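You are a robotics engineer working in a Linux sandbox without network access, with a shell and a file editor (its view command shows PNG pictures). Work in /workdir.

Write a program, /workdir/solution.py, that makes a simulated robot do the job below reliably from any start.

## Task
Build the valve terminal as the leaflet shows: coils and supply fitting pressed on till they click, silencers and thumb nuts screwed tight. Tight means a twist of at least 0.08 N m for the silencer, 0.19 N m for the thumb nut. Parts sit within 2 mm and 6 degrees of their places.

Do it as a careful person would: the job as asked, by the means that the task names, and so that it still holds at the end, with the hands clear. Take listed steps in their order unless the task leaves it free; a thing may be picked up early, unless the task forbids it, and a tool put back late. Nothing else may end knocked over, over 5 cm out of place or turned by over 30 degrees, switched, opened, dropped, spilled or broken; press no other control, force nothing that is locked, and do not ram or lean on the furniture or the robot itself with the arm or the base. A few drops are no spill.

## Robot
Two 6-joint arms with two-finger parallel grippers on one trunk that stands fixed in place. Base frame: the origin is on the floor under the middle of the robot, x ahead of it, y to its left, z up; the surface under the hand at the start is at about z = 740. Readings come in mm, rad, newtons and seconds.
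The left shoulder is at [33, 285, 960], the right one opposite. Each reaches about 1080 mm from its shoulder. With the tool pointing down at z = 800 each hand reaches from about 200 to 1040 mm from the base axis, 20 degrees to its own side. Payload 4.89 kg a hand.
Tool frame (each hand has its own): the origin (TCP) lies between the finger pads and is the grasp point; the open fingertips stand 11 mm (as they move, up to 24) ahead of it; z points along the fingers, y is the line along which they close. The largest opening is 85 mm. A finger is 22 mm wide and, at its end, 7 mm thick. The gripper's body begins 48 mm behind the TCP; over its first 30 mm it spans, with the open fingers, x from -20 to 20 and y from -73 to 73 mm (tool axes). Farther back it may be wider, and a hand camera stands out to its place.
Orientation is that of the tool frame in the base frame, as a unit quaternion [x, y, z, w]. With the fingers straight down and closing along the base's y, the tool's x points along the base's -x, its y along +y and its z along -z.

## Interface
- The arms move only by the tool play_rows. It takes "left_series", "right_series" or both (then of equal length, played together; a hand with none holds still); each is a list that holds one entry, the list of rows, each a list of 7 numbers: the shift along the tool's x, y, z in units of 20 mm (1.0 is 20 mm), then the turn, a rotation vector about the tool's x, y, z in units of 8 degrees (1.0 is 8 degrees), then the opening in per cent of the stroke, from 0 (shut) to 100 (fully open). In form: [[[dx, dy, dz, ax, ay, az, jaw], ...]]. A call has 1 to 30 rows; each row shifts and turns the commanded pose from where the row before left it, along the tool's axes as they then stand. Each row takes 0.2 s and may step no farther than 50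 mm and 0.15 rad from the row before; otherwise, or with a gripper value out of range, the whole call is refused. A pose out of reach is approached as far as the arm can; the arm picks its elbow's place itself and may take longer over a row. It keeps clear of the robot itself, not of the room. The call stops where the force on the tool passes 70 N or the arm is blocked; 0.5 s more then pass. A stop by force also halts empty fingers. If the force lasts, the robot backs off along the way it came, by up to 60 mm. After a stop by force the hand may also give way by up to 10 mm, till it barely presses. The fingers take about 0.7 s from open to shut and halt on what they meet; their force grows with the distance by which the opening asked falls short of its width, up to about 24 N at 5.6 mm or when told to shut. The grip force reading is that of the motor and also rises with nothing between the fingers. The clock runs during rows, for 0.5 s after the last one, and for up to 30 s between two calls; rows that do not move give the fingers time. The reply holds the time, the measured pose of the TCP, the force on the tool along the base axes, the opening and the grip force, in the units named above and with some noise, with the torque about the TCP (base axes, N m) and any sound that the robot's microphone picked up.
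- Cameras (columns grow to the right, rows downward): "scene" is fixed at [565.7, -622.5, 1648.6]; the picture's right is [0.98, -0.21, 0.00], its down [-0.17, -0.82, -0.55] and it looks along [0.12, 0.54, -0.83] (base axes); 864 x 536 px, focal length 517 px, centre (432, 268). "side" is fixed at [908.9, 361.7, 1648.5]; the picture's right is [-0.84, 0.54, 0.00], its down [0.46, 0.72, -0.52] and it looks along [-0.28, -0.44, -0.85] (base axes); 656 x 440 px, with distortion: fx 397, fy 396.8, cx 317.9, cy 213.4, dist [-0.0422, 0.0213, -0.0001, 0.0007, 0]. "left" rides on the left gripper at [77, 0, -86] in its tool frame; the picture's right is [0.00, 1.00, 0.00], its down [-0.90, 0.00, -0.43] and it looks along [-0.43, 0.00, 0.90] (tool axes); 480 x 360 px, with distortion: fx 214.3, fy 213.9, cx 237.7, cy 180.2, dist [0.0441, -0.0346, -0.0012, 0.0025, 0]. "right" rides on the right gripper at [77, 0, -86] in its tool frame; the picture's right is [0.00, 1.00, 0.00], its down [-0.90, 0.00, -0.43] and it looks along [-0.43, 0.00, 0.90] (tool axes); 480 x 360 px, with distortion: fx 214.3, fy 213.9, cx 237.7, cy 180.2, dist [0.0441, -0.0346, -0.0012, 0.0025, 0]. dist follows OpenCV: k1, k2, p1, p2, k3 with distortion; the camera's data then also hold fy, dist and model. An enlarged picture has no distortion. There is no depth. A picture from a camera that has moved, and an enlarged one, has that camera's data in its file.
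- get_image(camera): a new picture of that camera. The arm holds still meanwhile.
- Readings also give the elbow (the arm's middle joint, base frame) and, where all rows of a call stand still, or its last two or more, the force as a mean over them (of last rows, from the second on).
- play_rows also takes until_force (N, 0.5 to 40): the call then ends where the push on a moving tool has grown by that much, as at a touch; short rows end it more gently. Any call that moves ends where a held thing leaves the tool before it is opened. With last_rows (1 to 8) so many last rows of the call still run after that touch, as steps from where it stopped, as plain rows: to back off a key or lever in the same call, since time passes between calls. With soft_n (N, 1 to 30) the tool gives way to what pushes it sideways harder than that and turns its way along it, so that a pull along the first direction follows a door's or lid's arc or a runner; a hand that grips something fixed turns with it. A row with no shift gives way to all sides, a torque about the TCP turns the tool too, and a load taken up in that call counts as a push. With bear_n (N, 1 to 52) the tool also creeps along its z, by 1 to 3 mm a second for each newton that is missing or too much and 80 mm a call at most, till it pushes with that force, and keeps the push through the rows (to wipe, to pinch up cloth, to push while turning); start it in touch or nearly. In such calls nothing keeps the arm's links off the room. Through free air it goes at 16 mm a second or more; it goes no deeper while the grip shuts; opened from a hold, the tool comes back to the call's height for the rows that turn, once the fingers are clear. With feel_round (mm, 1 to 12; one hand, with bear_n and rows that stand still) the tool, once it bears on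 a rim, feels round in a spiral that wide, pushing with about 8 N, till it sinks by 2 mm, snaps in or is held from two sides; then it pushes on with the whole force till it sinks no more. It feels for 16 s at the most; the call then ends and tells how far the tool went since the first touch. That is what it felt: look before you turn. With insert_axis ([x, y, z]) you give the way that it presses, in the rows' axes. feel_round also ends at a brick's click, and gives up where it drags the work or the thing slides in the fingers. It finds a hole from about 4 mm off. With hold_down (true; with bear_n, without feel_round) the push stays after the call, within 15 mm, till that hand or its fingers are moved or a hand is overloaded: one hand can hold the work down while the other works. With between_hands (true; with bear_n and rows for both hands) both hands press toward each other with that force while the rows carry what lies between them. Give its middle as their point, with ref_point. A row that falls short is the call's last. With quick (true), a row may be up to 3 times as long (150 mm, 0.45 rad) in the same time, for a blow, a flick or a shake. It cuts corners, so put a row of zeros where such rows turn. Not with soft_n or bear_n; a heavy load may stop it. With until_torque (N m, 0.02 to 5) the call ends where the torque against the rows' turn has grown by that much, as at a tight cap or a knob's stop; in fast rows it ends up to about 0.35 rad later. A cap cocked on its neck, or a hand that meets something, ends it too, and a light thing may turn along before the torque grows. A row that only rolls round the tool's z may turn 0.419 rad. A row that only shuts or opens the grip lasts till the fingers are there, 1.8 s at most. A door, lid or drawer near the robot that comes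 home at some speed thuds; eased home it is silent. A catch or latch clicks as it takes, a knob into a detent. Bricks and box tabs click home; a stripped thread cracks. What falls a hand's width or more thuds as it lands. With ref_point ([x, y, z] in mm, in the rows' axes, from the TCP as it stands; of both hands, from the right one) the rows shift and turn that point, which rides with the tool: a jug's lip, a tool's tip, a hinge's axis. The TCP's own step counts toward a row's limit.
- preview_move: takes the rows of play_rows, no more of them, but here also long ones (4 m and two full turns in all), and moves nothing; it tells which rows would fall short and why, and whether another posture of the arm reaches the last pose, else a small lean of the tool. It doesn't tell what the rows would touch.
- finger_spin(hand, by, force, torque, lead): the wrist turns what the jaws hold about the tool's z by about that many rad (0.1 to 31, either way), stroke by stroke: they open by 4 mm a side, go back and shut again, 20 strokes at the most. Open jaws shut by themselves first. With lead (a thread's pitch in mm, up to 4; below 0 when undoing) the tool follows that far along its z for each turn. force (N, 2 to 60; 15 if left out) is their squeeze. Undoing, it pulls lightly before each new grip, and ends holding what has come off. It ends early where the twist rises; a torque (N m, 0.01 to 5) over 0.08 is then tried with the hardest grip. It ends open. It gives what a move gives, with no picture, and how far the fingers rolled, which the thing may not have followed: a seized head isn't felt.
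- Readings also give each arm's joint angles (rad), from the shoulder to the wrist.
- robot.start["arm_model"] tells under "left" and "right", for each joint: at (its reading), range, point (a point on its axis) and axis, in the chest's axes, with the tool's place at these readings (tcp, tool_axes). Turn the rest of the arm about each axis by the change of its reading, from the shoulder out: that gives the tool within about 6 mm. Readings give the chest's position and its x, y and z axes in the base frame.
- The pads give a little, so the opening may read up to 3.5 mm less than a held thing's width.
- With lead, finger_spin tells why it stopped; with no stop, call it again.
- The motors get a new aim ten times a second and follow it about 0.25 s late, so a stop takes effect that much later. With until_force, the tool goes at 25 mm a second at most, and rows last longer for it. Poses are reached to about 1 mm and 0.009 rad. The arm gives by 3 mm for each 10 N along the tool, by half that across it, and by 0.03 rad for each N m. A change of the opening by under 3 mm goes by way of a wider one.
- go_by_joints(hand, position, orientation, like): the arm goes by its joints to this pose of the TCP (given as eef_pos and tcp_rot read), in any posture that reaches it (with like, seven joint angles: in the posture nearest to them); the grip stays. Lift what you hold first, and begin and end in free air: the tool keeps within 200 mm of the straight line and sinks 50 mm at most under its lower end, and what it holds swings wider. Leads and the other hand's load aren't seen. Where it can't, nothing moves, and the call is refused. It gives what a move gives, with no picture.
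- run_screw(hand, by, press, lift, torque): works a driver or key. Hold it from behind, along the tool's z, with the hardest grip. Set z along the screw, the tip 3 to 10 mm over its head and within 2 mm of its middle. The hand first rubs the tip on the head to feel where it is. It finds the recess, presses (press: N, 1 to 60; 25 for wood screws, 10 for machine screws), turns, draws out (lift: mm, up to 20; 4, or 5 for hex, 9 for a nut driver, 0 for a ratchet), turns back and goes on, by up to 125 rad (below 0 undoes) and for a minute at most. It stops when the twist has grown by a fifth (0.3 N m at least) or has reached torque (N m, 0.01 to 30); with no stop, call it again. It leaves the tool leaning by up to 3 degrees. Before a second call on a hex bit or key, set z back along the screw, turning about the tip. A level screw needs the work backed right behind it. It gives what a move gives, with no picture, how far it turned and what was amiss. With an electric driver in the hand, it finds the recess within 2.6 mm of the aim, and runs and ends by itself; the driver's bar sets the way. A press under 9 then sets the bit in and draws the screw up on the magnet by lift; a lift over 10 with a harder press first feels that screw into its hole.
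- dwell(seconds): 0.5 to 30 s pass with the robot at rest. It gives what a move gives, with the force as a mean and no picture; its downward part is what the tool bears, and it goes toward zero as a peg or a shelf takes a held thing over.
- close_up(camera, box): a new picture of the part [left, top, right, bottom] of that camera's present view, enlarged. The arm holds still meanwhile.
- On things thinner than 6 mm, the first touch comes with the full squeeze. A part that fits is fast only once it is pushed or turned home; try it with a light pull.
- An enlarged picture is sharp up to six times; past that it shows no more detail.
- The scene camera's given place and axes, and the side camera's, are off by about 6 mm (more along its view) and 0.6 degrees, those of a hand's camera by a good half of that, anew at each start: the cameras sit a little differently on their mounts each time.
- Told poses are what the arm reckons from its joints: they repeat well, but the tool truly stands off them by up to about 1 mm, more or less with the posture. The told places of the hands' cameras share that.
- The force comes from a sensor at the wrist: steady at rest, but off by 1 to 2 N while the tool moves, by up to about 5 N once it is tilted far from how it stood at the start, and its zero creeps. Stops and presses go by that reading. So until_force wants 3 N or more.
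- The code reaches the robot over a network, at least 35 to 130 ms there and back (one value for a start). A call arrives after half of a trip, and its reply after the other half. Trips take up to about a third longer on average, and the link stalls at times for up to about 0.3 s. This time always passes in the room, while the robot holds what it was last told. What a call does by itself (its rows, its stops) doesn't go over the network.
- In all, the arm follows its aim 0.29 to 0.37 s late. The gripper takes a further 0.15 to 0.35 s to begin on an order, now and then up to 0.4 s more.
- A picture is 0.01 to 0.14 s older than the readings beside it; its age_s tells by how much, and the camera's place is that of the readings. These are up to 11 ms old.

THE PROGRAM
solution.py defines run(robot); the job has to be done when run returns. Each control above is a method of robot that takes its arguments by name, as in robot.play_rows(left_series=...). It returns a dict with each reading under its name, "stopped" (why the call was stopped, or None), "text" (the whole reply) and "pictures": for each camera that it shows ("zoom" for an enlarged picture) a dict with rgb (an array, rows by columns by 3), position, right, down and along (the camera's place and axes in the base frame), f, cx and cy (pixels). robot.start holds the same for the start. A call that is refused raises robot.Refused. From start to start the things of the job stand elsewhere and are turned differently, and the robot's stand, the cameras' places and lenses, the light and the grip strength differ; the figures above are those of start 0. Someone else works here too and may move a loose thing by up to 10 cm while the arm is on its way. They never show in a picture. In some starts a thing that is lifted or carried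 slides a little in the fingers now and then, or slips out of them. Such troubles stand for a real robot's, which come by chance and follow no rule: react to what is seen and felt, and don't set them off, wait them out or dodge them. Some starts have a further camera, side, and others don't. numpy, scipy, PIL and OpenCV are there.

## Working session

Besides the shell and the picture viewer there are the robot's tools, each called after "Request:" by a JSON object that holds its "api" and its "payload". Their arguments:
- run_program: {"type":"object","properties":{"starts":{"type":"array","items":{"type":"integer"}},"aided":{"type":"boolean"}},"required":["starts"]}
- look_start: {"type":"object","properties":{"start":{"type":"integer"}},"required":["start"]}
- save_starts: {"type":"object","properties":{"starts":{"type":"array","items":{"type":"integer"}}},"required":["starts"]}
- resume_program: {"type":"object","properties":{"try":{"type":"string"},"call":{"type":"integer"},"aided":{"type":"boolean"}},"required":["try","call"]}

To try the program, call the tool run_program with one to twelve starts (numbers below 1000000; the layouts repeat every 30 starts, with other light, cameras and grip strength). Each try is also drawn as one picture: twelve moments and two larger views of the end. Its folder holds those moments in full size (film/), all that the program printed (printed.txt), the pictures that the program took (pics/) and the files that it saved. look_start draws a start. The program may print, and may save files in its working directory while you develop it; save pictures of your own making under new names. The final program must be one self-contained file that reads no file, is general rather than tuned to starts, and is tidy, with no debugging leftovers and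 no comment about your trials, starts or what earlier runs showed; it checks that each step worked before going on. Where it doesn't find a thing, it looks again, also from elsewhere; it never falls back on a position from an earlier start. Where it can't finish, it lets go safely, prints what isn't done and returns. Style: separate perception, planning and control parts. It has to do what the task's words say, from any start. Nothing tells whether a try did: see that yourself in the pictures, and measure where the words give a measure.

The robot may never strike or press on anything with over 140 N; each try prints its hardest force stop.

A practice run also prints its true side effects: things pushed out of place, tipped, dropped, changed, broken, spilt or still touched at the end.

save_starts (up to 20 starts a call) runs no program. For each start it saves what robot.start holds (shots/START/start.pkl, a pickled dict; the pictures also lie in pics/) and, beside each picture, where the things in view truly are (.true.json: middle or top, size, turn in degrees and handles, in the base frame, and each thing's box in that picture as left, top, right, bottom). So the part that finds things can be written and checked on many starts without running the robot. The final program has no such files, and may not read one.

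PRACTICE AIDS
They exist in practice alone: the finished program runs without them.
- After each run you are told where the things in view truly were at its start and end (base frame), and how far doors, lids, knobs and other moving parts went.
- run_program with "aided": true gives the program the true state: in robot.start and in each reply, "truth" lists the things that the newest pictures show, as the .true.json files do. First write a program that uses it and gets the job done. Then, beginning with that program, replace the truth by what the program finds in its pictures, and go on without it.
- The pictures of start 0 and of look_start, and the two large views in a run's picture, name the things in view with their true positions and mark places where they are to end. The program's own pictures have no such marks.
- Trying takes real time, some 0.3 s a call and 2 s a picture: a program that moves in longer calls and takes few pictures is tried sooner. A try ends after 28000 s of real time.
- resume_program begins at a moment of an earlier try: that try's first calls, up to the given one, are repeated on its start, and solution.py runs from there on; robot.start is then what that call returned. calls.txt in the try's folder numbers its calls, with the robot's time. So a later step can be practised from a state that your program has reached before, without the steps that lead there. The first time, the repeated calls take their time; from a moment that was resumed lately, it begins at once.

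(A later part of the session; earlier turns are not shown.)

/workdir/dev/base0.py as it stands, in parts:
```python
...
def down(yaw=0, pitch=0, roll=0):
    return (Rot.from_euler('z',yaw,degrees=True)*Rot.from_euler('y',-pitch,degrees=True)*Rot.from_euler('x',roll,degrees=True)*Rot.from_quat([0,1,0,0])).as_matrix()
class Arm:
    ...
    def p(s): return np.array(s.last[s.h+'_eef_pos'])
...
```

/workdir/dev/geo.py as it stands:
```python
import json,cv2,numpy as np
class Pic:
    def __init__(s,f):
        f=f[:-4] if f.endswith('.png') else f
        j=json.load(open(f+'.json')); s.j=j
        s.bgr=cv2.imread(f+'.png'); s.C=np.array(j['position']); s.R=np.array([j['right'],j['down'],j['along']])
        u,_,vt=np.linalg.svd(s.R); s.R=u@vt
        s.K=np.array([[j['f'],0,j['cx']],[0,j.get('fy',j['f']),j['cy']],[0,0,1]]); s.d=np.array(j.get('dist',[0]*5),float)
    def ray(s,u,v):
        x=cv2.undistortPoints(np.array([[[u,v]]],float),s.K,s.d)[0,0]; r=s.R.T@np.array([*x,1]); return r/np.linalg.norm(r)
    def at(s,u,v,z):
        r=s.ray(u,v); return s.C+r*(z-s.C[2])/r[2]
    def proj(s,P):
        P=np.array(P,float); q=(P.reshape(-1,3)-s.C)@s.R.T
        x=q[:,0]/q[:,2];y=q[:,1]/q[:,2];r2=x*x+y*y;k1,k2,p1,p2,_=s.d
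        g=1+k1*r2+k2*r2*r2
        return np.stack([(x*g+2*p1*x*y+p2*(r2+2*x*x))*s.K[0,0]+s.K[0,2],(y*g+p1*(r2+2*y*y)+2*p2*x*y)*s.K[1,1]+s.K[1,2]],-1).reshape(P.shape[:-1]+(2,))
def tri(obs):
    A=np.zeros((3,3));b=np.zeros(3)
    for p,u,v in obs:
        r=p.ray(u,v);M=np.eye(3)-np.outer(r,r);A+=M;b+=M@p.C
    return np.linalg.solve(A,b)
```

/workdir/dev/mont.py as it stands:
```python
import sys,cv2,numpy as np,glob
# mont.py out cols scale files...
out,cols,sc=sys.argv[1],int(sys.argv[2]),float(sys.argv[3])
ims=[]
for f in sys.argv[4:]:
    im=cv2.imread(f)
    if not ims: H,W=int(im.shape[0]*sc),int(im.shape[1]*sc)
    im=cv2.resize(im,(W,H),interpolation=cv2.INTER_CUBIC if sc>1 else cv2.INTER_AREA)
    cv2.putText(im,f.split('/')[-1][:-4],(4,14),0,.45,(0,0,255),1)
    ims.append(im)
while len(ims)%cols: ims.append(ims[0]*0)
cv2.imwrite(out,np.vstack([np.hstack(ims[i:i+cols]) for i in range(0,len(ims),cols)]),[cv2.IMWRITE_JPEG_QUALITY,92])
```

```bash
cd /workdir; r=$(ls -d runs/* | tail -1); cat $r/printed.txt; f=($(ls $r/pics/*zoom.png)); python3 dev/mont.py v/a.jpg 4 1 ${f[@]}
```

```text
L 3.7 1.8 [ 519.7  200.  1080.5] [-46.79 -46.79 -80.9 ] [1.5, 0.6, 4.3] [0.44, 0.09, -0.18] 85.1 0.0 None []
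grip 85 6.6 4.2 [ 519.6 -100.1 1000.4] [0.11 0.   0.  ] [-0.1, 0.0, -0.1] [-0.01, -0.04, 0.01] 85.1 0.1 None []
grip 58 8.2 6.4 [ 519.6 -100.1 1000.4] [0. 0. 0.] [-0.3, -0.2, 0.0] [0.03, -0.05, 0.0] 57.9 0.0 None []
grip 20 9.9 7.9 [ 519.6 -100.1 1000.4] [0.11 0.   0.  ] [-0.2, -0.1, -0.3] [0.02, -0.04, 0.0] 19.8 0.1 None []
grip 85 15.2 11.9 [ 519.9 -100.2 1000.4] [ 0.25  0.   90.  ] [0.0, 0.4, 0.2] [-0.06, 0.0, 0.0] 85.1 0.0 None []
grip 58 16.6 13.2 [ 519.9 -100.2 1000.4] [ 0.25  0.   90.  ] [0.0, 0.1, -0.1] [-0.03, -0.02, 0.01] 58.2 0.1 None []
grip 20 18.2 14.8 [ 520.  -100.2 1000.4] [ 0.25  0.   90.  ] [-0.2, 0.0, 0.2] [-0.01, -0.05, 0.0] 20.5 0.1 None []
go 830 -420 900 27.1 20.5 [ 830.4 -420.5  902.1] [-0.34 -0.11  0.  ] [-0.3, 0.1, 0.3] [-0.03, -0.04, 0.0] 85.1 0.0 None []
zero 28.1 21.0 [ 830.3 -420.   902.3] [-0.46 -0.23  0.  ] [-0.5, -0.1, -0.1] [0.01, -0.07, 0.01] 85.1 0.0 None []
zero 29.0 21.6 [ 830.3 -420.   902.2] [-0.46 -0.23  0.  ] [-0.2, 0.0, -0.4] [0.0, -0.03, 0.01] 85.1 0.1 None []
zero 30.0 22.5 [ 830.3 -420.   902.2] [-0.46 -0.23  0.  ] [0.1, -0.2, -0.5] [0.01, 0.02, 0.01] 85.1 0.1 None []
dwell 31.6 23.4 [ 830.3 -420.1  902.2] [-0.46 -0.23  0.  ] [-0.1, -0.1, 0.1] [0.02, -0.02, 0.01] 85.1 0.1 None []
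dwell 33.2 24.3 [ 830.3 -420.1  902.2] [-0.46 -0.23  0.  ] [-0.2, 0.2, -0.1] [-0.04, -0.02, 0.01] 85.1 0.0 None []
+0.2x 34.1 24.7 [ 830.3 -420.1  902.2] [-0.46 -0.23  0.  ] [-0.3, 0.1, -0.3] [-0.03, -0.05, 0.01] 85.1 0.1 None []
+0.2x 35.1 25.4 [ 830.3 -420.1  902.2] [-0.46 -0.23  0.  ] [-0.1, -0.1, 0.0] [0.02, -0.02, -0.01] 85.1 0.1 None []
+0.2x 36.0 25.8 [ 831.5 -420.3  902. ] [-0.46 -0.23  0.  ] [-0.1, 0.4, -0.2] [-0.07, -0.02, 0.01] 85.1 0.0 None []
+0.2x 36.9 26.2 [ 831.5 -420.3  902.2] [-0.46 -0.23  0.  ] [-0.1, 0.5, 0.1] [-0.05, -0.01, 0.01] 85.1 0.2 None []
+0.2x 37.9 26.7 [ 831.5 -420.3  902.1] [-0.46 -0.23  0.  ] [-0.4, 0.6, 0.5] [-0.09, -0.06, 0.01] 85.1 0.0 None []
+0.5y 38.8 27.4 [ 831.6 -419.3  902.1] [-0.46 -0.23  0.  ] [0.0, 0.5, -0.1] [-0.07, -0.02, 0.01] 85.1 0.1 None []
+0.5y 39.8 27.8 [ 831.6 -419.3  902.1] [-0.46 -0.23  0.  ] [0.0, 0.1, 0.0] [-0.01, -0.01, 0.01] 85.1 0.0 None []
+0.5y 40.7 28.7 [ 831.7 -418.4  902.2] [-0.46 -0.23  0.  ] [-0.5, 0.0, 0.3] [-0.02, -0.08, 0.0] 85.1 0.1 None []
-0.5y 0.2deg 41.6 29.3 [ 831.7 -419.3  902.5] [-0.46 -0.23  0.  ] [-0.3, -0.2, 0.0] [0.02, -0.05, 0.01] 85.1 0.0 None []
-0.5y 0.2deg 42.6 29.7 [ 831.7 -419.4  902.5] [-0.46 -0.23 -0.46] [-0.3, 0.0, 0.3] [0.0, -0.05, 0.01] 85.1 0.0 None []
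-0.5y 0.2deg 43.5 30.1 [ 831.7 -419.4  902.5] [-0.46 -0.23 -0.46] [-0.1, -0.1, 0.0] [-0.01, -0.01, 0.01] 85.1 0.1 None []
go 830 -420 900 44.5 30.7 [ 829.7 -420.4  900.6] [0.23 0.   0.  ] [0.0, 0.2, -0.1] [-0.02, -0.01, 0.0] 85.1 0.0 None []
go 830 -420 900 45.5 31.2 [ 830.3 -420.   899.4] [0.23 0.11 0.  ] [0.0, -0.2, 0.3] [0.02, 0.0, 0.02] 85.1 0.1 None []
go 830 -420 900 46.4 32.0 [ 830.2 -420.2  899.5] [-0.34  0.11  0.  ] [0.1, 0.2, -0.5] [-0.05, 0.03, 0.01] 85.1 0.1 None []
go 830 47.7 32.8 [ 830.2 -419.9  830.1] [0.23 0.   0.  ] [0.3, 0.1, 0.8] [-0.03, 0.03, 0.02] 85.1 0.1 None []
grip 85 48.6 33.5 [ 830.2 -419.8  830.1] [0.23 0.   0.  ] [0.2, 0.2, 0.2] [-0.04, 0.02, 0.03] 85.1 0.1 None []
grip 70 50.2 35.1 [ 830.2 -419.8  830.1] [0.23 0.   0.  ] [0.5, 0.2, 0.5] [-0.04, 0.07, 0.03] 70.4 0.0 None []
grip 58 51.7 36.4 [ 830.2 -419.8  830.1] [0.23 0.   0.  ] [-0.1, 0.3, 0.2] [-0.04, -0.03, 0.04] 58.2 0.1 None []
grip 40 53.4 37.9 [ 830.2 -419.8  830.1] [0.23 0.   0.  ] [0.0, 0.2, 0.1] [-0.04, -0.02, 0.02] 40.3 0.1 None []
grip 28 54.8 39.1 [ 830.2 -419.8  830.1] [0.23 0.   0.  ] [-0.1, 0.1, 0.0] [-0.03, -0.03, 0.01] 28.5 0.0 None []
grip 20 56.2 40.4 [ 830.2 -419.8  830.1] [0.23 0.   0.  ] [-0.1, 0.3, 0.2] [-0.03, -0.03, 0.02] 19.8 0.1 None []
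grip 14 57.5 41.5 [ 830.2 -419.8  830.1] [0.23 0.   0.  ] [0.0, 0.3, 0.0] [-0.06, -0.01, 0.01] 14.1 0.0 None []
grip 0 58.9 43.0 [ 830.2 -419.8  830.1] [0.23 0.   0.  ] [0.0, 0.5, 0.5] [-0.08, -0.01, 0.01] 0.0 18.2 None []
775 60.2 44.5 [ 830.4 -420.   775.5] [0.23 0.   0.  ] [-0.4, 0.5, 0.4] [-0.08, -0.05, 0.01] 0.0 18.0 None []
STOP stopped in row 14 (right hand): the force on the tool changed by as much as was asked; the commanded pose now lies on the row's line, as far along as the tool got
touch 63.6 47.3 [ 829.5 -420.7  764. ] [-0.34  0.11  0.  ] [-0.1, 0.3, 0.5] [-0.06, -0.02, 0.02] 0.0 18.2 stopped in row 14 (right hand): the force on the tool changed by as much as was asked; the commanded pose now lies on the row's line, as far along as the tool got ["stopped in row 14 (right hand): the force on the tool changed by as much as was asked; the commanded pose now lies on the row's line, as far along as the tool got"]
time: 63.6
left_eef_pos: [500.2, 450.4, 1049.7]
left_tcp_rot: [0.001, 1.0, 0.001, -0.001]
left_wrist_force: [-0.3, -0.1, -0.8]
left_torque: [0.01, -0.03, -0.01]
left_gripper_width: 85.1
left_grasp_force: 0.1
left_joint angles: [-0.377, -0.145, 0.0, 1.944, 1.799, 1.573, -0.379]
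left_elbow: [6.1, 391.0, 1381.1]
right_eef_pos: [829.5, -420.7, 764.0]
right_tcp_rot: [0.0, 1.0, -0.003, -0.001]
right_wrist_force: [-0.1, 0.3, 0.5]
right_torque: [-0.06, -0.02, 0.02]
right_gripper_width: 0.0
right_grasp_force: 18.2
right_joint angles: [-0.175, 0.899, 0.0, 1.264, 2.162, 1.576, -0.173]
right_elbow: [389.1, -471.0, 1225.0]
right joints allow a turn about the tool's z of: [3.142, -2.793]
chest position: [-0.0, 0.0, 960.1]
chest axes: [[1.0, 0.0, 0.0], [0.0, 1.0, 0.0], [0.0, 0.0, 1.0]]
stopped in row 14 (right hand): the force on the tool changed by as much as was asked; the commanded pose now lies on the row's line, as far along as the tool got
dwell 64.7 48.2 [ 829.5 -420.7  764. ] [-0.34  0.    0.  ] [0.1, 0.4, 0.2] [-0.06, 0.0, 0.02] 0.0 18.2 None []
zero 65.8 49.0 [ 829.5 -420.7  764. ] [-0.34  0.    0.  ] [-0.1, 0.3, 0.0] [-0.06, -0.01, 0.01] 0.0 18.4 None []
zero 67.0 49.6 [ 829.5 -420.7  764. ] [-0.34  0.    0.  ] [0.1, 0.4, -0.3] [-0.06, -0.01, 0.02] 0.0 17.6 None []
1 down 67.9 50.2 [ 829.5 -420.7  764. ] [-0.34  0.    0.  ] [-0.4, 0.2, 2.1] [-0.02, 0.0, 0.01] 0.0 18.8 None []
1 down 68.8 50.7 [ 829.5 -420.7  763.9] [-0.34  0.    0.  ] [-0.6, 0.1, 4.5] [-0.02, 0.04, 0.01] 0.0 18.5 None []
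1 down 69.8 51.7 [ 829.5 -420.7  763.9] [-0.34  0.    0.  ] [-1.3, 0.1, 6.2] [-0.01, 0.05, 0.03] 0.0 17.7 None []
1 down 70.7 52.6 [ 829.5 -420.7  763.9] [-0.34  0.    0.  ] [-1.9, 0.1, 8.7] [0.0, 0.08, 0.02] 0.0 17.8 None []
zero 71.9 53.3 [ 829.5 -420.7  763.9] [-0.34  0.    0.  ] [-1.9, 0.3, 8.3] [-0.02, 0.07, 0.03] 0.0 18.0 None []
zero 73.0 54.0 [ 829.5 -420.7  763.9] [-0.34  0.    0.  ] [-2.2, 0.1, 8.5] [0.0, 0.03, 0.01] 0.0 17.7 None []
20 up 73.9 54.6 [ 829.3 -419.8  779.9] [-0.34  0.11  0.  ] [-0.2, -0.1, -0.4] [0.0, -0.03, 0.0] 0.0 18.3 None []
960 every row is in reach
975 right hand would fall short: row 4 (row 4: joint 3 at its end (1 is at the shoulder); short by 7.0 mm and 0.0 rad; no clear posture reaches the last pose from here; it does with the tool turned by [0.0, -0.262, 0.0] rad about the base axes)
980 right hand would fall short: row 4 (row 4: joint 3 at its end (1 is at the shoulder); short by 12.0 mm and 0.0 rad; no clear posture reaches the last pose from here; it does with the tool turned by [0.367, -0.367, 0.0] rad about the base axes)
985 right hand would fall short: row 4 (row 4: joint 3 at its end (1 is at the shoulder); short by 17.0 mm and 0.0 rad; no clear posture reaches the last pose from here; it does with the tool turned by [0.367, -0.367, 0.0] rad about the base axes)
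990 right hand would fall short: row 5 (row 5: joint 3 at its end (1 is at the shoulder); short by 23.0 mm and 0.0 rad; no clear posture reaches the last pose from here; it does with the tool turned by [0.367, -0.367, 0.0] rad about the base axes)
1000 right hand would fall short: row 5 (row 5: joint 3 at its end (1 is at the shoulder); short by 33.0 mm and 0.0 rad; no clear posture reaches the last pose from here; it does with the tool turned by [0.0, -0.524, 0.0] rad about the base axes)
end 57.569878339767456
```

View /workdir/v/a.jpg

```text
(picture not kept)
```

```bash
cd /workdir; cat dev/base0.py > solution.py; cat >> solution.py <<'E'
np.set_printoptions(precision=2,suppress=True,linewidth=170)
def run(robot):
    R=Arm(robot,'right')
    cp,cR=R.p.copy(),R.R.copy()
    f=open('log.txt','w')
    def play(rows,m,**k):
        nonlocal cp,cR
        for r in rows:
            cp=cp+cR@np.array(r[:3])*20; cR=cR@Rot.from_rotvec(np.radians(r[3:6])*8).as_matrix()
        R.play([[float(x) for x in r]+[100] for r in rows]+[[0]*6+[100]]*2,**k)
        print(m,cp-[800,-250,900],R.p-[800,-250,900],'err',R.p-cp,np.degrees(Rot.from_matrix(cR@down().T).as_rotvec()),np.degrees(Rot.from_matrix(R.R@down().T).as_rotvec()),file=f)
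    d=cR.T@(np.array([800,-250,900])-cp)/20/15
    play([[*d,0,0,0]]*15,'go')
    for ax,sg in ((0,-1),(1,1)):
        for s in [1]*10+[-1]*10:
            r=[0]*6;r[ax]=sg*s*.2/20;play([r],f'{ax}{s:+d}')
    for ax in (3,5):
        for s in [1]*7+[-1]*7:
            r=[0]*6;r[ax]=s*.12/8;play([r],f'{ax}{s:+d}')
    g=np.random.default_rng(0)
    for i in range(14):
        d=g.uniform(-.5,.5,2)/20
        play([[*d,-.25,0,0,0],[0]*6,[0,0,.25,0,0,0]],'hop5')
    for i in range(8):
        d=g.uniform(-.5,.5,2)/20
        play([[*d,-.25,0,0,0],[0]*6]+[[0,0,.05,0,0,0]]*5,'slow')
    f.close()
E
```

```text
(no output)
```

Request:
{"api": "run_program", "payload": {"starts": [0], "aided": true}}

```text
start 0: the program ran to its end; ended at 139 s after 91 calls; force stops 0; side effects: none; picture: runs/006_start0/film.png
truly, at the start (base frame, mm): seal plate middle [706.0, 272.0, 742.0], turned -99.0 degrees; blue valve middle [820.0, -70.0, 760.0], turned -10.0 degrees; seal plate middle [590.0, 195.0, 753.0], turned -86.0 degrees; red valve middle [645.0, -60.0, 760.0], turned 27.0 degrees; seal plate middle [642.0, 145.0, 748.0], turned -92.0 degrees; gold valve middle [744.0, 151.0, 760.0], turned -26.0 degrees; seal plate middle [599.0, 62.0, 742.0], turned -91.0 degrees; blue valve middle [903.0, 213.0, 760.0], turned -118.0 degrees; clamp bar middle [576.0, -86.0, 754.0], turned -87.0 degrees; solenoid coil middle [744.0, -366.0, 754.0], turned -59.0 degrees; solenoid coil middle [706.0, -316.0, 754.0], turned 97.0 degrees; solenoid coil middle [815.0, -238.0, 754.0], turned -156.0 degrees; solenoid coil middle [626.0, -169.0, 754.0], turned -150.0 degrees; silencer middle [680.0, -469.0, 761.0], turned 16.0 degrees; thumb nut middle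 [691.0, -390.0, 747.0], turned 52.0 degrees; silencer middle [536.0, -184.0, 761.0], turned -70.0 degrees
truly, at the end (base frame, mm): seal plate middle [706.0, 272.0, 742.0], turned -99.0 degrees; blue valve middle [820.0, -70.0, 760.0], turned -10.0 degrees; seal plate middle [590.0, 195.0, 753.0], turned -86.0 degrees; red valve middle [645.0, -60.0, 760.0], turned 27.0 degrees; seal plate middle [642.0, 145.0, 748.0], turned -92.0 degrees; gold valve middle [744.0, 151.0, 760.0], turned -26.0 degrees; seal plate middle [599.0, 62.0, 742.0], turned -91.0 degrees; blue valve middle [903.0, 213.0, 760.0], turned -118.0 degrees; clamp bar middle [576.0, -86.0, 754.0], turned -87.0 degrees; solenoid coil middle [744.0, -366.0, 754.0], turned -59.0 degrees; solenoid coil middle [706.0, -316.0, 754.0], turned 97.0 degrees; solenoid coil middle [815.0, -238.0, 754.0], turned -156.0 degrees; solenoid coil middle [626.0, -169.0, 754.0], turned -150.0 degrees; silencer middle [680.0, -469.0, 761.0], turned 16.0 degrees; thumb nut middle [691.0, -390.0, 747.0], turned 52.0 degrees; silencer middle [536.0, -184.0, 761.0], turned -70.0 degrees
```

```bash
cd /workdir; r=$(ls -d runs/* | tail -1); cat $r/log.txt | tr -s ' '
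```

```text
go [ 0. -0. 0.] [ 0.3 -0.2 0.3] err [ 0.3 -0.2 0.3] [0. 0. 0.] [0. 0. 0.]
0+1 [ 0.2 -0. 0. ] [ 0.2 -0.2 0.4] err [ 0. -0.2 0.4] [0. 0. 0.] [0. 0. 0.]
0+1 [ 0.4 -0. 0. ] [ 0.2 -0.2 0.4] err [-0.2 -0.2 0.4] [0. 0. 0.] [0. 0. 0.]
0+1 [ 0.6 -0. 0. ] [1.7 0.1 0.5] err [1.1 0.1 0.5] [0. 0. 0.] [0. 0. 0.]
0+1 [ 0.8 -0. 0. ] [1.7 0. 0.5] err [0.9 0. 0.5] [0. 0. 0.] [0. 0. 0.]
0+1 [ 1. -0. 0.] [1.7 0. 0.5] err [0.7 0. 0.5] [0. 0. 0.] [0. 0. 0.]
0+1 [ 1.2 -0. 0. ] [1.7 0. 0.5] err [0.5 0. 0.5] [0. 0. 0.] [0. 0. 0.]
0+1 [ 1.4 -0. 0. ] [1.7 0. 0.5] err [0.3 0. 0.5] [0. 0. 0.] [0. 0. 0.]
0+1 [ 1.6 -0. 0. ] [2.7 0.3 0.3] err [1.1 0.3 0.3] [0. 0. 0.] [0. 0. 0.]
0+1 [ 1.8 -0. 0. ] [2.7 0.3 0.3] err [0.9 0.3 0.3] [0. 0. 0.] [0. 0. 0.]
0+1 [ 2. -0. 0.] [2.7 0.3 0.3] err [0.7 0.3 0.3] [0. 0. 0.] [0. 0. 0.]
0-1 [ 1.8 -0. 0. ] [2.7 0.3 0.3] err [0.9 0.3 0.3] [0. 0. 0.] [0. 0. 0.]
0-1 [ 1.6 -0. 0. ] [2.7 0.3 0.3] err [1.1 0.3 0.3] [0. 0. 0.] [0. 0. 0.]
0-1 [ 1.4 -0. 0. ] [2.7 0.3 0.3] err [1.3 0.3 0.3] [0. 0. 0.] [0. 0. 0.]
0-1 [ 1.2 -0. 0. ] [1.5 0.4 0.4] err [0.3 0.4 0.4] [0. 0. 0.] [0. 0. 0.]
0-1 [ 1. -0. 0.] [1.5 0.4 0.4] err [0.5 0.4 0.4] [0. 0. 0.] [0. 0. 0.]
0-1 [ 0.8 -0. 0. ] [1.5 0.4 0.4] err [0.7 0.4 0.4] [0. 0. 0.] [0. 0. 0.]
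0-1 [ 0.6 -0. 0. ] [1.5 0.4 0.4] err [0.9 0.4 0.4] [0. 0. 0.] [0. 0. 0.]
0-1 [ 0.4 -0. 0. ] [1.5 0.4 0.4] err [1.1 0.4 0.4] [0. 0. 0.] [0. 0. 0.]
0-1 [ 0.2 -0. 0. ] [ 0.5 -0.5 0.2] err [ 0.3 -0.5 0.2] [0. 0. 0.] [0. 0. 0.]
0-1 [ 0. -0. 0.] [ 0.5 -0.5 0.2] err [ 0.5 -0.5 0.2] [0. 0. 0.] [0. 0. 0.]
1+1 [0. 0.2 0. ] [0.7 0. 0.6] err [ 0.7 -0.2 0.6] [0. 0. 0.] [0. 0. 0.]
1+1 [0. 0.4 0. ] [0.8 0. 0.6] err [ 0.8 -0.4 0.6] [0. 0. 0.] [0. 0. 0.]
1+1 [0. 0.6 0. ] [0.8 0. 0.6] err [ 0.8 -0.6 0.6] [0. 0. 0.] [0. 0. 0.]
1+1 [0. 0.8 0. ] [0.7 0. 0.6] err [ 0.7 -0.8 0.6] [0. 0. 0.] [0. 0. 0.]
1+1 [0. 1. 0.] [1.1 1.3 0.6] err [1.1 0.3 0.6] [0. 0. 0.] [0. 0. 0.]
1+1 [0. 1.2 0. ] [1.1 1.2 0.6] err [1.1 0. 0.6] [0. 0. 0.] [0. 0. 0.]
1+1 [0. 1.4 0. ] [1.1 1.2 0.6] err [ 1.1 -0.2 0.6] [0. 0. 0.] [0. 0. 0.]
1+1 [0. 1.6 0. ] [1.1 1.2 0.6] err [ 1.1 -0.4 0.6] [0. 0. 0.] [0. 0. 0.]
1+1 [0. 1.8 0. ] [1.1 1.2 0.6] err [ 1.1 -0.6 0.6] [0. 0. 0.] [0. 0. 0.]
1+1 [0. 2. 0.] [1. 2.2 0.5] err [1. 0.2 0.5] [0. 0. 0.] [0. 0. 0.]
1-1 [0. 1.8 0. ] [1. 2.2 0.5] err [1. 0.4 0.5] [0. 0. 0.] [0. 0. 0.]
1-1 [0. 1.6 0. ] [0.8 1. 0.6] err [ 0.8 -0.6 0.6] [0. 0. 0.] [0. 0. 0.]
1-1 [0. 1.4 0. ] [0.8 1. 0.5] err [ 0.8 -0.4 0.5] [0. 0. 0.] [0. 0. 0.]
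1-1 [0. 1.2 0. ] [0.8 1. 0.5] err [ 0.8 -0.2 0.5] [0. 0. 0.] [0. 0. 0.]
1-1 [0. 1. 0.] [0.8 1. 0.5] err [0.8 0. 0.5] [0. 0. 0.] [0. 0. 0.]
1-1 [0. 0.8 0. ] [0.8 1. 0.5] err [0.8 0.2 0.5] [0. 0. 0.] [0. 0. 0.]
1-1 [0. 0.6 0. ] [0.8 0.4 0.2] err [ 0.8 -0.2 0.2] [0. 0. 0.] [0. 0. 0.]
1-1 [0. 0.4 0. ] [0.8 0.4 0.2] err [0.8 0. 0.2] [0. 0. 0.] [0. 0. 0.]
1-1 [0. 0.2 0. ] [0.8 0.4 0.2] err [0.8 0.2 0.2] [0. 0. 0.] [0. 0. 0.]
1-1 [ 0. -0. 0.] [0.8 0.4 0.2] err [0.8 0.4 0.2] [0. 0. 0.] [0. 0. 0.]
3+1 [ 0. -0. 0.] [0.8 0.3 0.2] err [0.8 0.3 0.2] [-0.12 0. 0. ] [0. 0. 0.]
3+1 [ 0. -0. 0.] [0.8 0.3 0.2] err [0.8 0.3 0.2] [-0.24 0. 0. ] [0. 0. 0.]
3+1 [ 0. -0. 0.] [ 0.4 -0.4 0.4] err [ 0.4 -0.4 0.4] [-0.36 0. 0. ] [-0.46 0.11 0. ]
3+1 [ 0. -0. 0.] [ 0.4 -0.5 0.4] err [ 0.4 -0.5 0.4] [-0.48 0. 0. ] [-0.46 0.11 0. ]
3+1 [ 0. -0. 0.] [ 0.4 -0.5 0.4] err [ 0.4 -0.5 0.4] [-0.6 0. 0. ] [-0.46 0.11 0. ]
3+1 [ 0. -0. 0.] [ 0.4 -0.4 0.4] err [ 0.4 -0.4 0.4] [-0.72 0. 0. ] [-0.46 0.11 0. ]
3+1 [ 0. -0. 0.] [ 0.4 -0.5 0.4] err [ 0.4 -0.5 0.4] [-0.84 0. 0. ] [-0.46 0.11 0. ]
3-1 [ 0. -0. 0.] [ 0.4 -0.5 0.4] err [ 0.4 -0.5 0.4] [-0.72 0. 0. ] [-0.46 0.11 0. ]
3-1 [ 0. -0. 0.] [ 0.4 -0.5 0.4] err [ 0.4 -0.5 0.4] [-0.6 0. 0. ] [-0.46 0.11 0. ]
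3-1 [ 0. -0. 0.] [ 0.4 -0.4 0.4] err [ 0.4 -0.4 0.4] [-0.48 0. 0. ] [-0.46 0.11 0. ]
3-1 [ 0. -0. 0.] [ 0.4 -0.5 0.4] err [ 0.4 -0.5 0.4] [-0.36 0. 0. ] [-0.46 0.11 0. ]
3-1 [ 0. -0. 0.] [ 0.4 -0.5 0.4] err [ 0.4 -0.5 0.4] [-0.24 0. 0. ] [-0.46 0.11 0. ]
3-1 [ 0. -0. 0.] [ 0.4 -0.3 0.4] err [ 0.4 -0.3 0.4] [-0.12 0. 0. ] [ 0. -0.11 0. ]
3-1 [ 0. -0. 0.] [ 0.4 -0.4 0.3] err [ 0.4 -0.4 0.3] [0. 0. 0.] [0. 0. 0.]
5+1 [ 0. -0. 0.] [ 0.4 -0.4 0.4] err [ 0.4 -0.4 0.4] [ 0. 0. -0.12] [0. 0. 0.]
5+1 [ 0. -0. 0.] [ 0.4 -0.4 0.3] err [ 0.4 -0.4 0.3] [ 0. 0. -0.24] [0. 0. 0.]
5+1 [ 0. -0. 0.] [ 0.4 -0.4 0.3] err [ 0.4 -0.4 0.3] [ 0. 0. -0.36] [ 0. 0. -0.46]
5+1 [ 0. -0. 0.] [ 0.4 -0.4 0.3] err [ 0.4 -0.4 0.3] [ 0. 0. -0.48] [ 0. 0. -0.46]
5+1 [ 0. -0. 0.] [ 0.4 -0.4 0.3] err [ 0.4 -0.4 0.3] [ 0. 0. -0.6] [ 0. 0. -0.46]
5+1 [ 0. -0. 0.] [ 0.4 -0.4 0.3] err [ 0.4 -0.4 0.3] [ 0. 0. -0.72] [ 0. 0. -0.46]
5+1 [ 0. -0. 0.] [ 0.4 -0.4 0.3] err [ 0.4 -0.4 0.3] [ 0. 0. -0.84] [ 0. 0. -1.03]
5-1 [ 0. -0. 0.] [ 0.4 -0.4 0.3] err [ 0.4 -0.4 0.3] [ 0. 0. -0.72] [ 0. 0. -1.03]
5-1 [ 0. -0. 0.] [ 0.4 -0.4 0.3] err [ 0.4 -0.4 0.3] [ 0. 0. -0.6] [ 0.11 0. -0.46]
5-1 [ 0. -0. 0.] [ 0.4 -0.4 0.3] err [ 0.4 -0.4 0.3] [ 0. 0. -0.48] [ 0.11 0. -0.46]
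5-1 [ 0. -0. 0.] [ 0.4 -0.4 0.3] err [ 0.4 -0.4 0.3] [ 0. 0. -0.36] [ 0.11 0. -0.46]
5-1 [ 0. -0. 0.] [ 0.4 -0.4 0.3] err [ 0.4 -0.4 0.3] [ 0. 0. -0.24] [ 0.11 0. -0.46]
5-1 [ 0. -0. 0.] [ 0.4 -0.4 0.3] err [ 0.4 -0.4 0.3] [ 0. 0. -0.12] [0.11 0. 0. ]
5-1 [ 0. -0. 0.] [ 0.4 -0.4 0.3] err [ 0.4 -0.4 0.3] [0. 0. 0.] [0.11 0. 0. ]
hop5 [-0.14 -0.23 0. ] [ 0.3 -0.4 0.6] err [ 0.44 -0.17 0.6 ] [0. 0. 0.] [0.11 0. 0. ]
hop5 [ 0.32 -0.71 0. ] [ 1.5 -0.7 0.7] err [1.18 0.01 0.7 ] [0. 0. 0.] [0.11 0. 0. ]
hop5 [ 0.01 -0.3 0. ] [ 0.6 -0.3 0.9] err [0.59 0. 0.9 ] [0. 0. 0.] [0.11 0. 0. ]
hop5 [-0.1 -0.07 0. ] [ 0.7 -0.3 0.9] err [ 0.8 -0.23 0.9 ] [0. 0. 0.] [0.11 0. 0. ]
hop5 [-0.14 0.36 0. ] [0.6 0.5 0.2] err [0.74 0.14 0.2 ] [0. 0. 0.] [0.11 0. 0. ]
hop5 [-0.46 -0.13 0. ] [ 0.4 -0.4 0.7] err [ 0.86 -0.27 0.7 ] [0. 0. 0.] [0.11 0. 0. ]
hop5 [-0.81 -0.6 0. ] [ 0.4 -0.4 1. ] err [1.21 0.2 1. ] [0. 0. 0.] [0.11 0. 0. ]
hop5 [-1.04 -0.92 0. ] [ 0. -1.5 0.1] err [ 1.04 -0.58 0.1 ] [0. 0. 0.] [0.11 0. 0. ]
hop5 [-1.41 -0.88 0. ] [-0.9 -1.2 0.5] err [ 0.51 -0.32 0.5 ] [0. 0. 0.] [0.11 0. 0. ]
hop5 [-1.21 -0.96 0. ] [-0.1 -1.4 0.9] err [ 1.11 -0.44 0.9 ] [0. 0. 0.] [0.11 0. 0. ]
hop5 [-0.74 -1.34 0. ] [ 0. -1.4 0.9] err [ 0.74 -0.06 0.9 ] [0. 0. 0.] [0.11 0. 0. ]
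hop5 [-0.91 -1.19 0. ] [-0.2 -1.4 0.5] err [ 0.71 -0.21 0.5 ] [0. 0. 0.] [0.11 0. 0. ]
hop5 [-1.02 -1.31 0. ] [-0.2 -1.4 0.7] err [ 0.82 -0.09 0.7 ] [0. 0. 0.] [0.11 0. 0. ]
hop5 [-1.52 -0.82 0. ] [-0.3 -1.4 0.9] err [ 1.22 -0.58 0.9 ] [0. 0. 0.] [0.11 0. 0. ]
slow [-1.7 -0.67 0. ] [-1.3 -1.2 0.9] err [ 0.4 -0.53 0.9 ] [0. 0. 0.] [0.11 0. 0. ]
slow [-1.89 -0.78 0. ] [-1.4 -1.1 -0.1] err [ 0.49 -0.32 -0.1 ] [0. 0. 0.] [0.11 0. 0. ]
slow [-1.53 -0.56 0. ] [-0.3 -0.5 0.4] err [1.23 0.06 0.4 ] [0. 0. 0.] [0.11 0. 0. ]
slow [-1.55 -0.75 0. ] [-0.5 -1.2 0.6] err [ 1.05 -0.45 0.6 ] [0. 0. 0.] [0.11 0. 0. ]
slow [-1.54 -0.36 0. ] [-0.7 -0.6 0.8] err [ 0.84 -0.24 0.8 ] [0. 0. 0.] [0.11 0. 0. ]
slow [-1.97 -0.51 0. ] [-1.3 -0.2 0.8] err [0.67 0.31 0.8 ] [0. 0. 0.] [0.11 0. 0. ]
slow [-2.04 -0.68 0. ] [-1.2 -1.3 0.5] err [ 0.84 -0.62 0.5 ] [0. 0. 0.] [0.11 0. 0. ]
slow [-2.14 -0.85 0. ] [-1.2 -1.3 0.2] err [ 0.94 -0.45 0.2 ] [0. 0. 0.] [0.11 0. 0. ]
```

```bash
cd /workdir; cat > dev/g2.py <<'E'
import sys;sys.path.insert(0,'dev')
from geo import *
np.set_printoptions(precision=3,suppress=True,linewidth=150)
for ref,ns in (('013_zoom',range(14,21)),('005_zoom',range(6,11))):
  a=Pic('runs/003_start0/pics/'+ref)
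  for n in ns:
    b=Pic(f'runs/003_start0/pics/{n:03d}_zoom')
    H=a.K@np.linalg.inv(b.K)
    s=b.K[0,0]/a.K[0,0]
    w=cv2.warpPerspective(cv2.GaussianBlur(b.bgr.astype('f4'),(0,0),.7*s),H,(480,358)); m=cv2.erode(cv2.warpPerspective(np.ones((358,480),'u1'),H,(480,358)),np.ones((7,7)))>0
    A=a.bgr.astype('f4')
    out=[]
    for lo,hi in ((15,60),(80,140),(140,220)):
        k=m&(A[...,1]>lo)&(A[...,1]<hi)
        if k.sum()>30: out.append(np.median(w[k]/A[k],0))
    try: sh=cv2.findTransformECC(A[...,1],w[...,1],np.eye(2,3,dtype='f4'),cv2.MOTION_TRANSLATION,(3,50,1e-5),m.astype('u1'),3)[1][:,2]
    except Exception: sh=None
    print(n,round(s,2),out,'mean',b.bgr.mean().round(),np.percentile(b.bgr,99),sh)
E
python3 dev/g2.py; python3 - <<'E'
import pickle,cv2,numpy as np
ims=[]
for s in range(0,30):
    d=pickle.load(open(f'/workdir/shots/{s}/start.pkl','rb'))
    im=d['pictures']['right' if s%2 else 'left']['rgb'][40:300,40:440,::-1].copy()
    cv2.putText(im,str(s),(10,20),0,.6,(0,0,255),2); ims.append(im)
cv2.imwrite('/workdir/v/a.jpg',np.vstack([np.hstack(ims[i:i+5]) for i in range(0,30,5)]))
E
```

```text
14 1.03 [array([0.998, 0.997, 0.997], dtype=float32), array([0.983, 0.983, 0.983], dtype=float32), array([0.975, 0.975, 0.975], dtype=float32)] mean 97.0 232.0 [ 0.054 -0.067]
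15 4.04 [array([0.927, 0.923, 0.92 ], dtype=float32), array([0.939, 0.938, 0.936], dtype=float32), array([0.941, 0.94 , 0.938], dtype=float32)] mean 99.0 222.0 [0.573 0.249]
16 13.4 [array([1.081, 1.078, 1.074], dtype=float32)] mean 116.0 154.0 None
17 2.03 [array([0.956, 0.953, 0.947], dtype=float32), array([0.952, 0.951, 0.95 ], dtype=float32), array([0.955, 0.954, 0.953], dtype=float32)] mean 108.0 253.0 [0.228 0.046]
18 4.54 [array([0.95 , 0.946, 0.944], dtype=float32), array([0.957, 0.956, 0.953], dtype=float32), array([0.962, 0.96 , 0.959], dtype=float32)] mean 98.0 227.0 [0.533 0.222]
19 4.54 [array([0.848, 0.816, 0.775], dtype=float32), array([0.743, 0.741, 0.74 ], dtype=float32), array([0.755, 0.754, 0.751], dtype=float32)] mean 123.0 222.0 [0.261 0.112]
20 4.54 [array([0.865, 0.856, 0.85 ], dtype=float32), array([0.873, 0.873, 0.873], dtype=float32), array([0.898, 0.897, 0.895], dtype=float32)] mean 96.0 251.0 [0.198 0.265]
6 1.99 [array([1.082, 1.082, 1.075], dtype=float32), array([1.003, 1.005, 1.005], dtype=float32), array([0.998, 0.998, 0.998], dtype=float32)] mean 134.0 178.0 [0.256 0.259]
7 1.99 [array([1.059, 1.028, 1.059], dtype=float32), array([0.914, 0.915, 0.914], dtype=float32), array([0.907, 0.907, 0.907], dtype=float32)] mean 125.0 161.0 [0.151 0.083]
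8 2.0 [array([0.945, 0.944, 0.944], dtype=float32), array([0.934, 0.934, 0.933], dtype=float32), array([0.928, 0.928, 0.929], dtype=float32)] mean 121.0 172.0 [0.268 0.309]
9 2.0 [array([0.95 , 0.953, 0.95 ], dtype=float32), array([0.945, 0.945, 0.945], dtype=float32), array([0.938, 0.939, 0.939], dtype=float32)] mean 118.0 170.0 [0.078 0.314]
10 1.99 [array([1.04 , 1.036, 1.025], dtype=float32), array([0.958, 0.958, 0.958], dtype=float32), array([0.954, 0.954, 0.954], dtype=float32)] mean 132.0 174.0 [0.188 0.417]/workdir/dev/g2.py:15: RuntimeWarning: divide by zero encountered in divide
  if k.sum()>30: out.append(np.median(w[k]/A[k],0))
```

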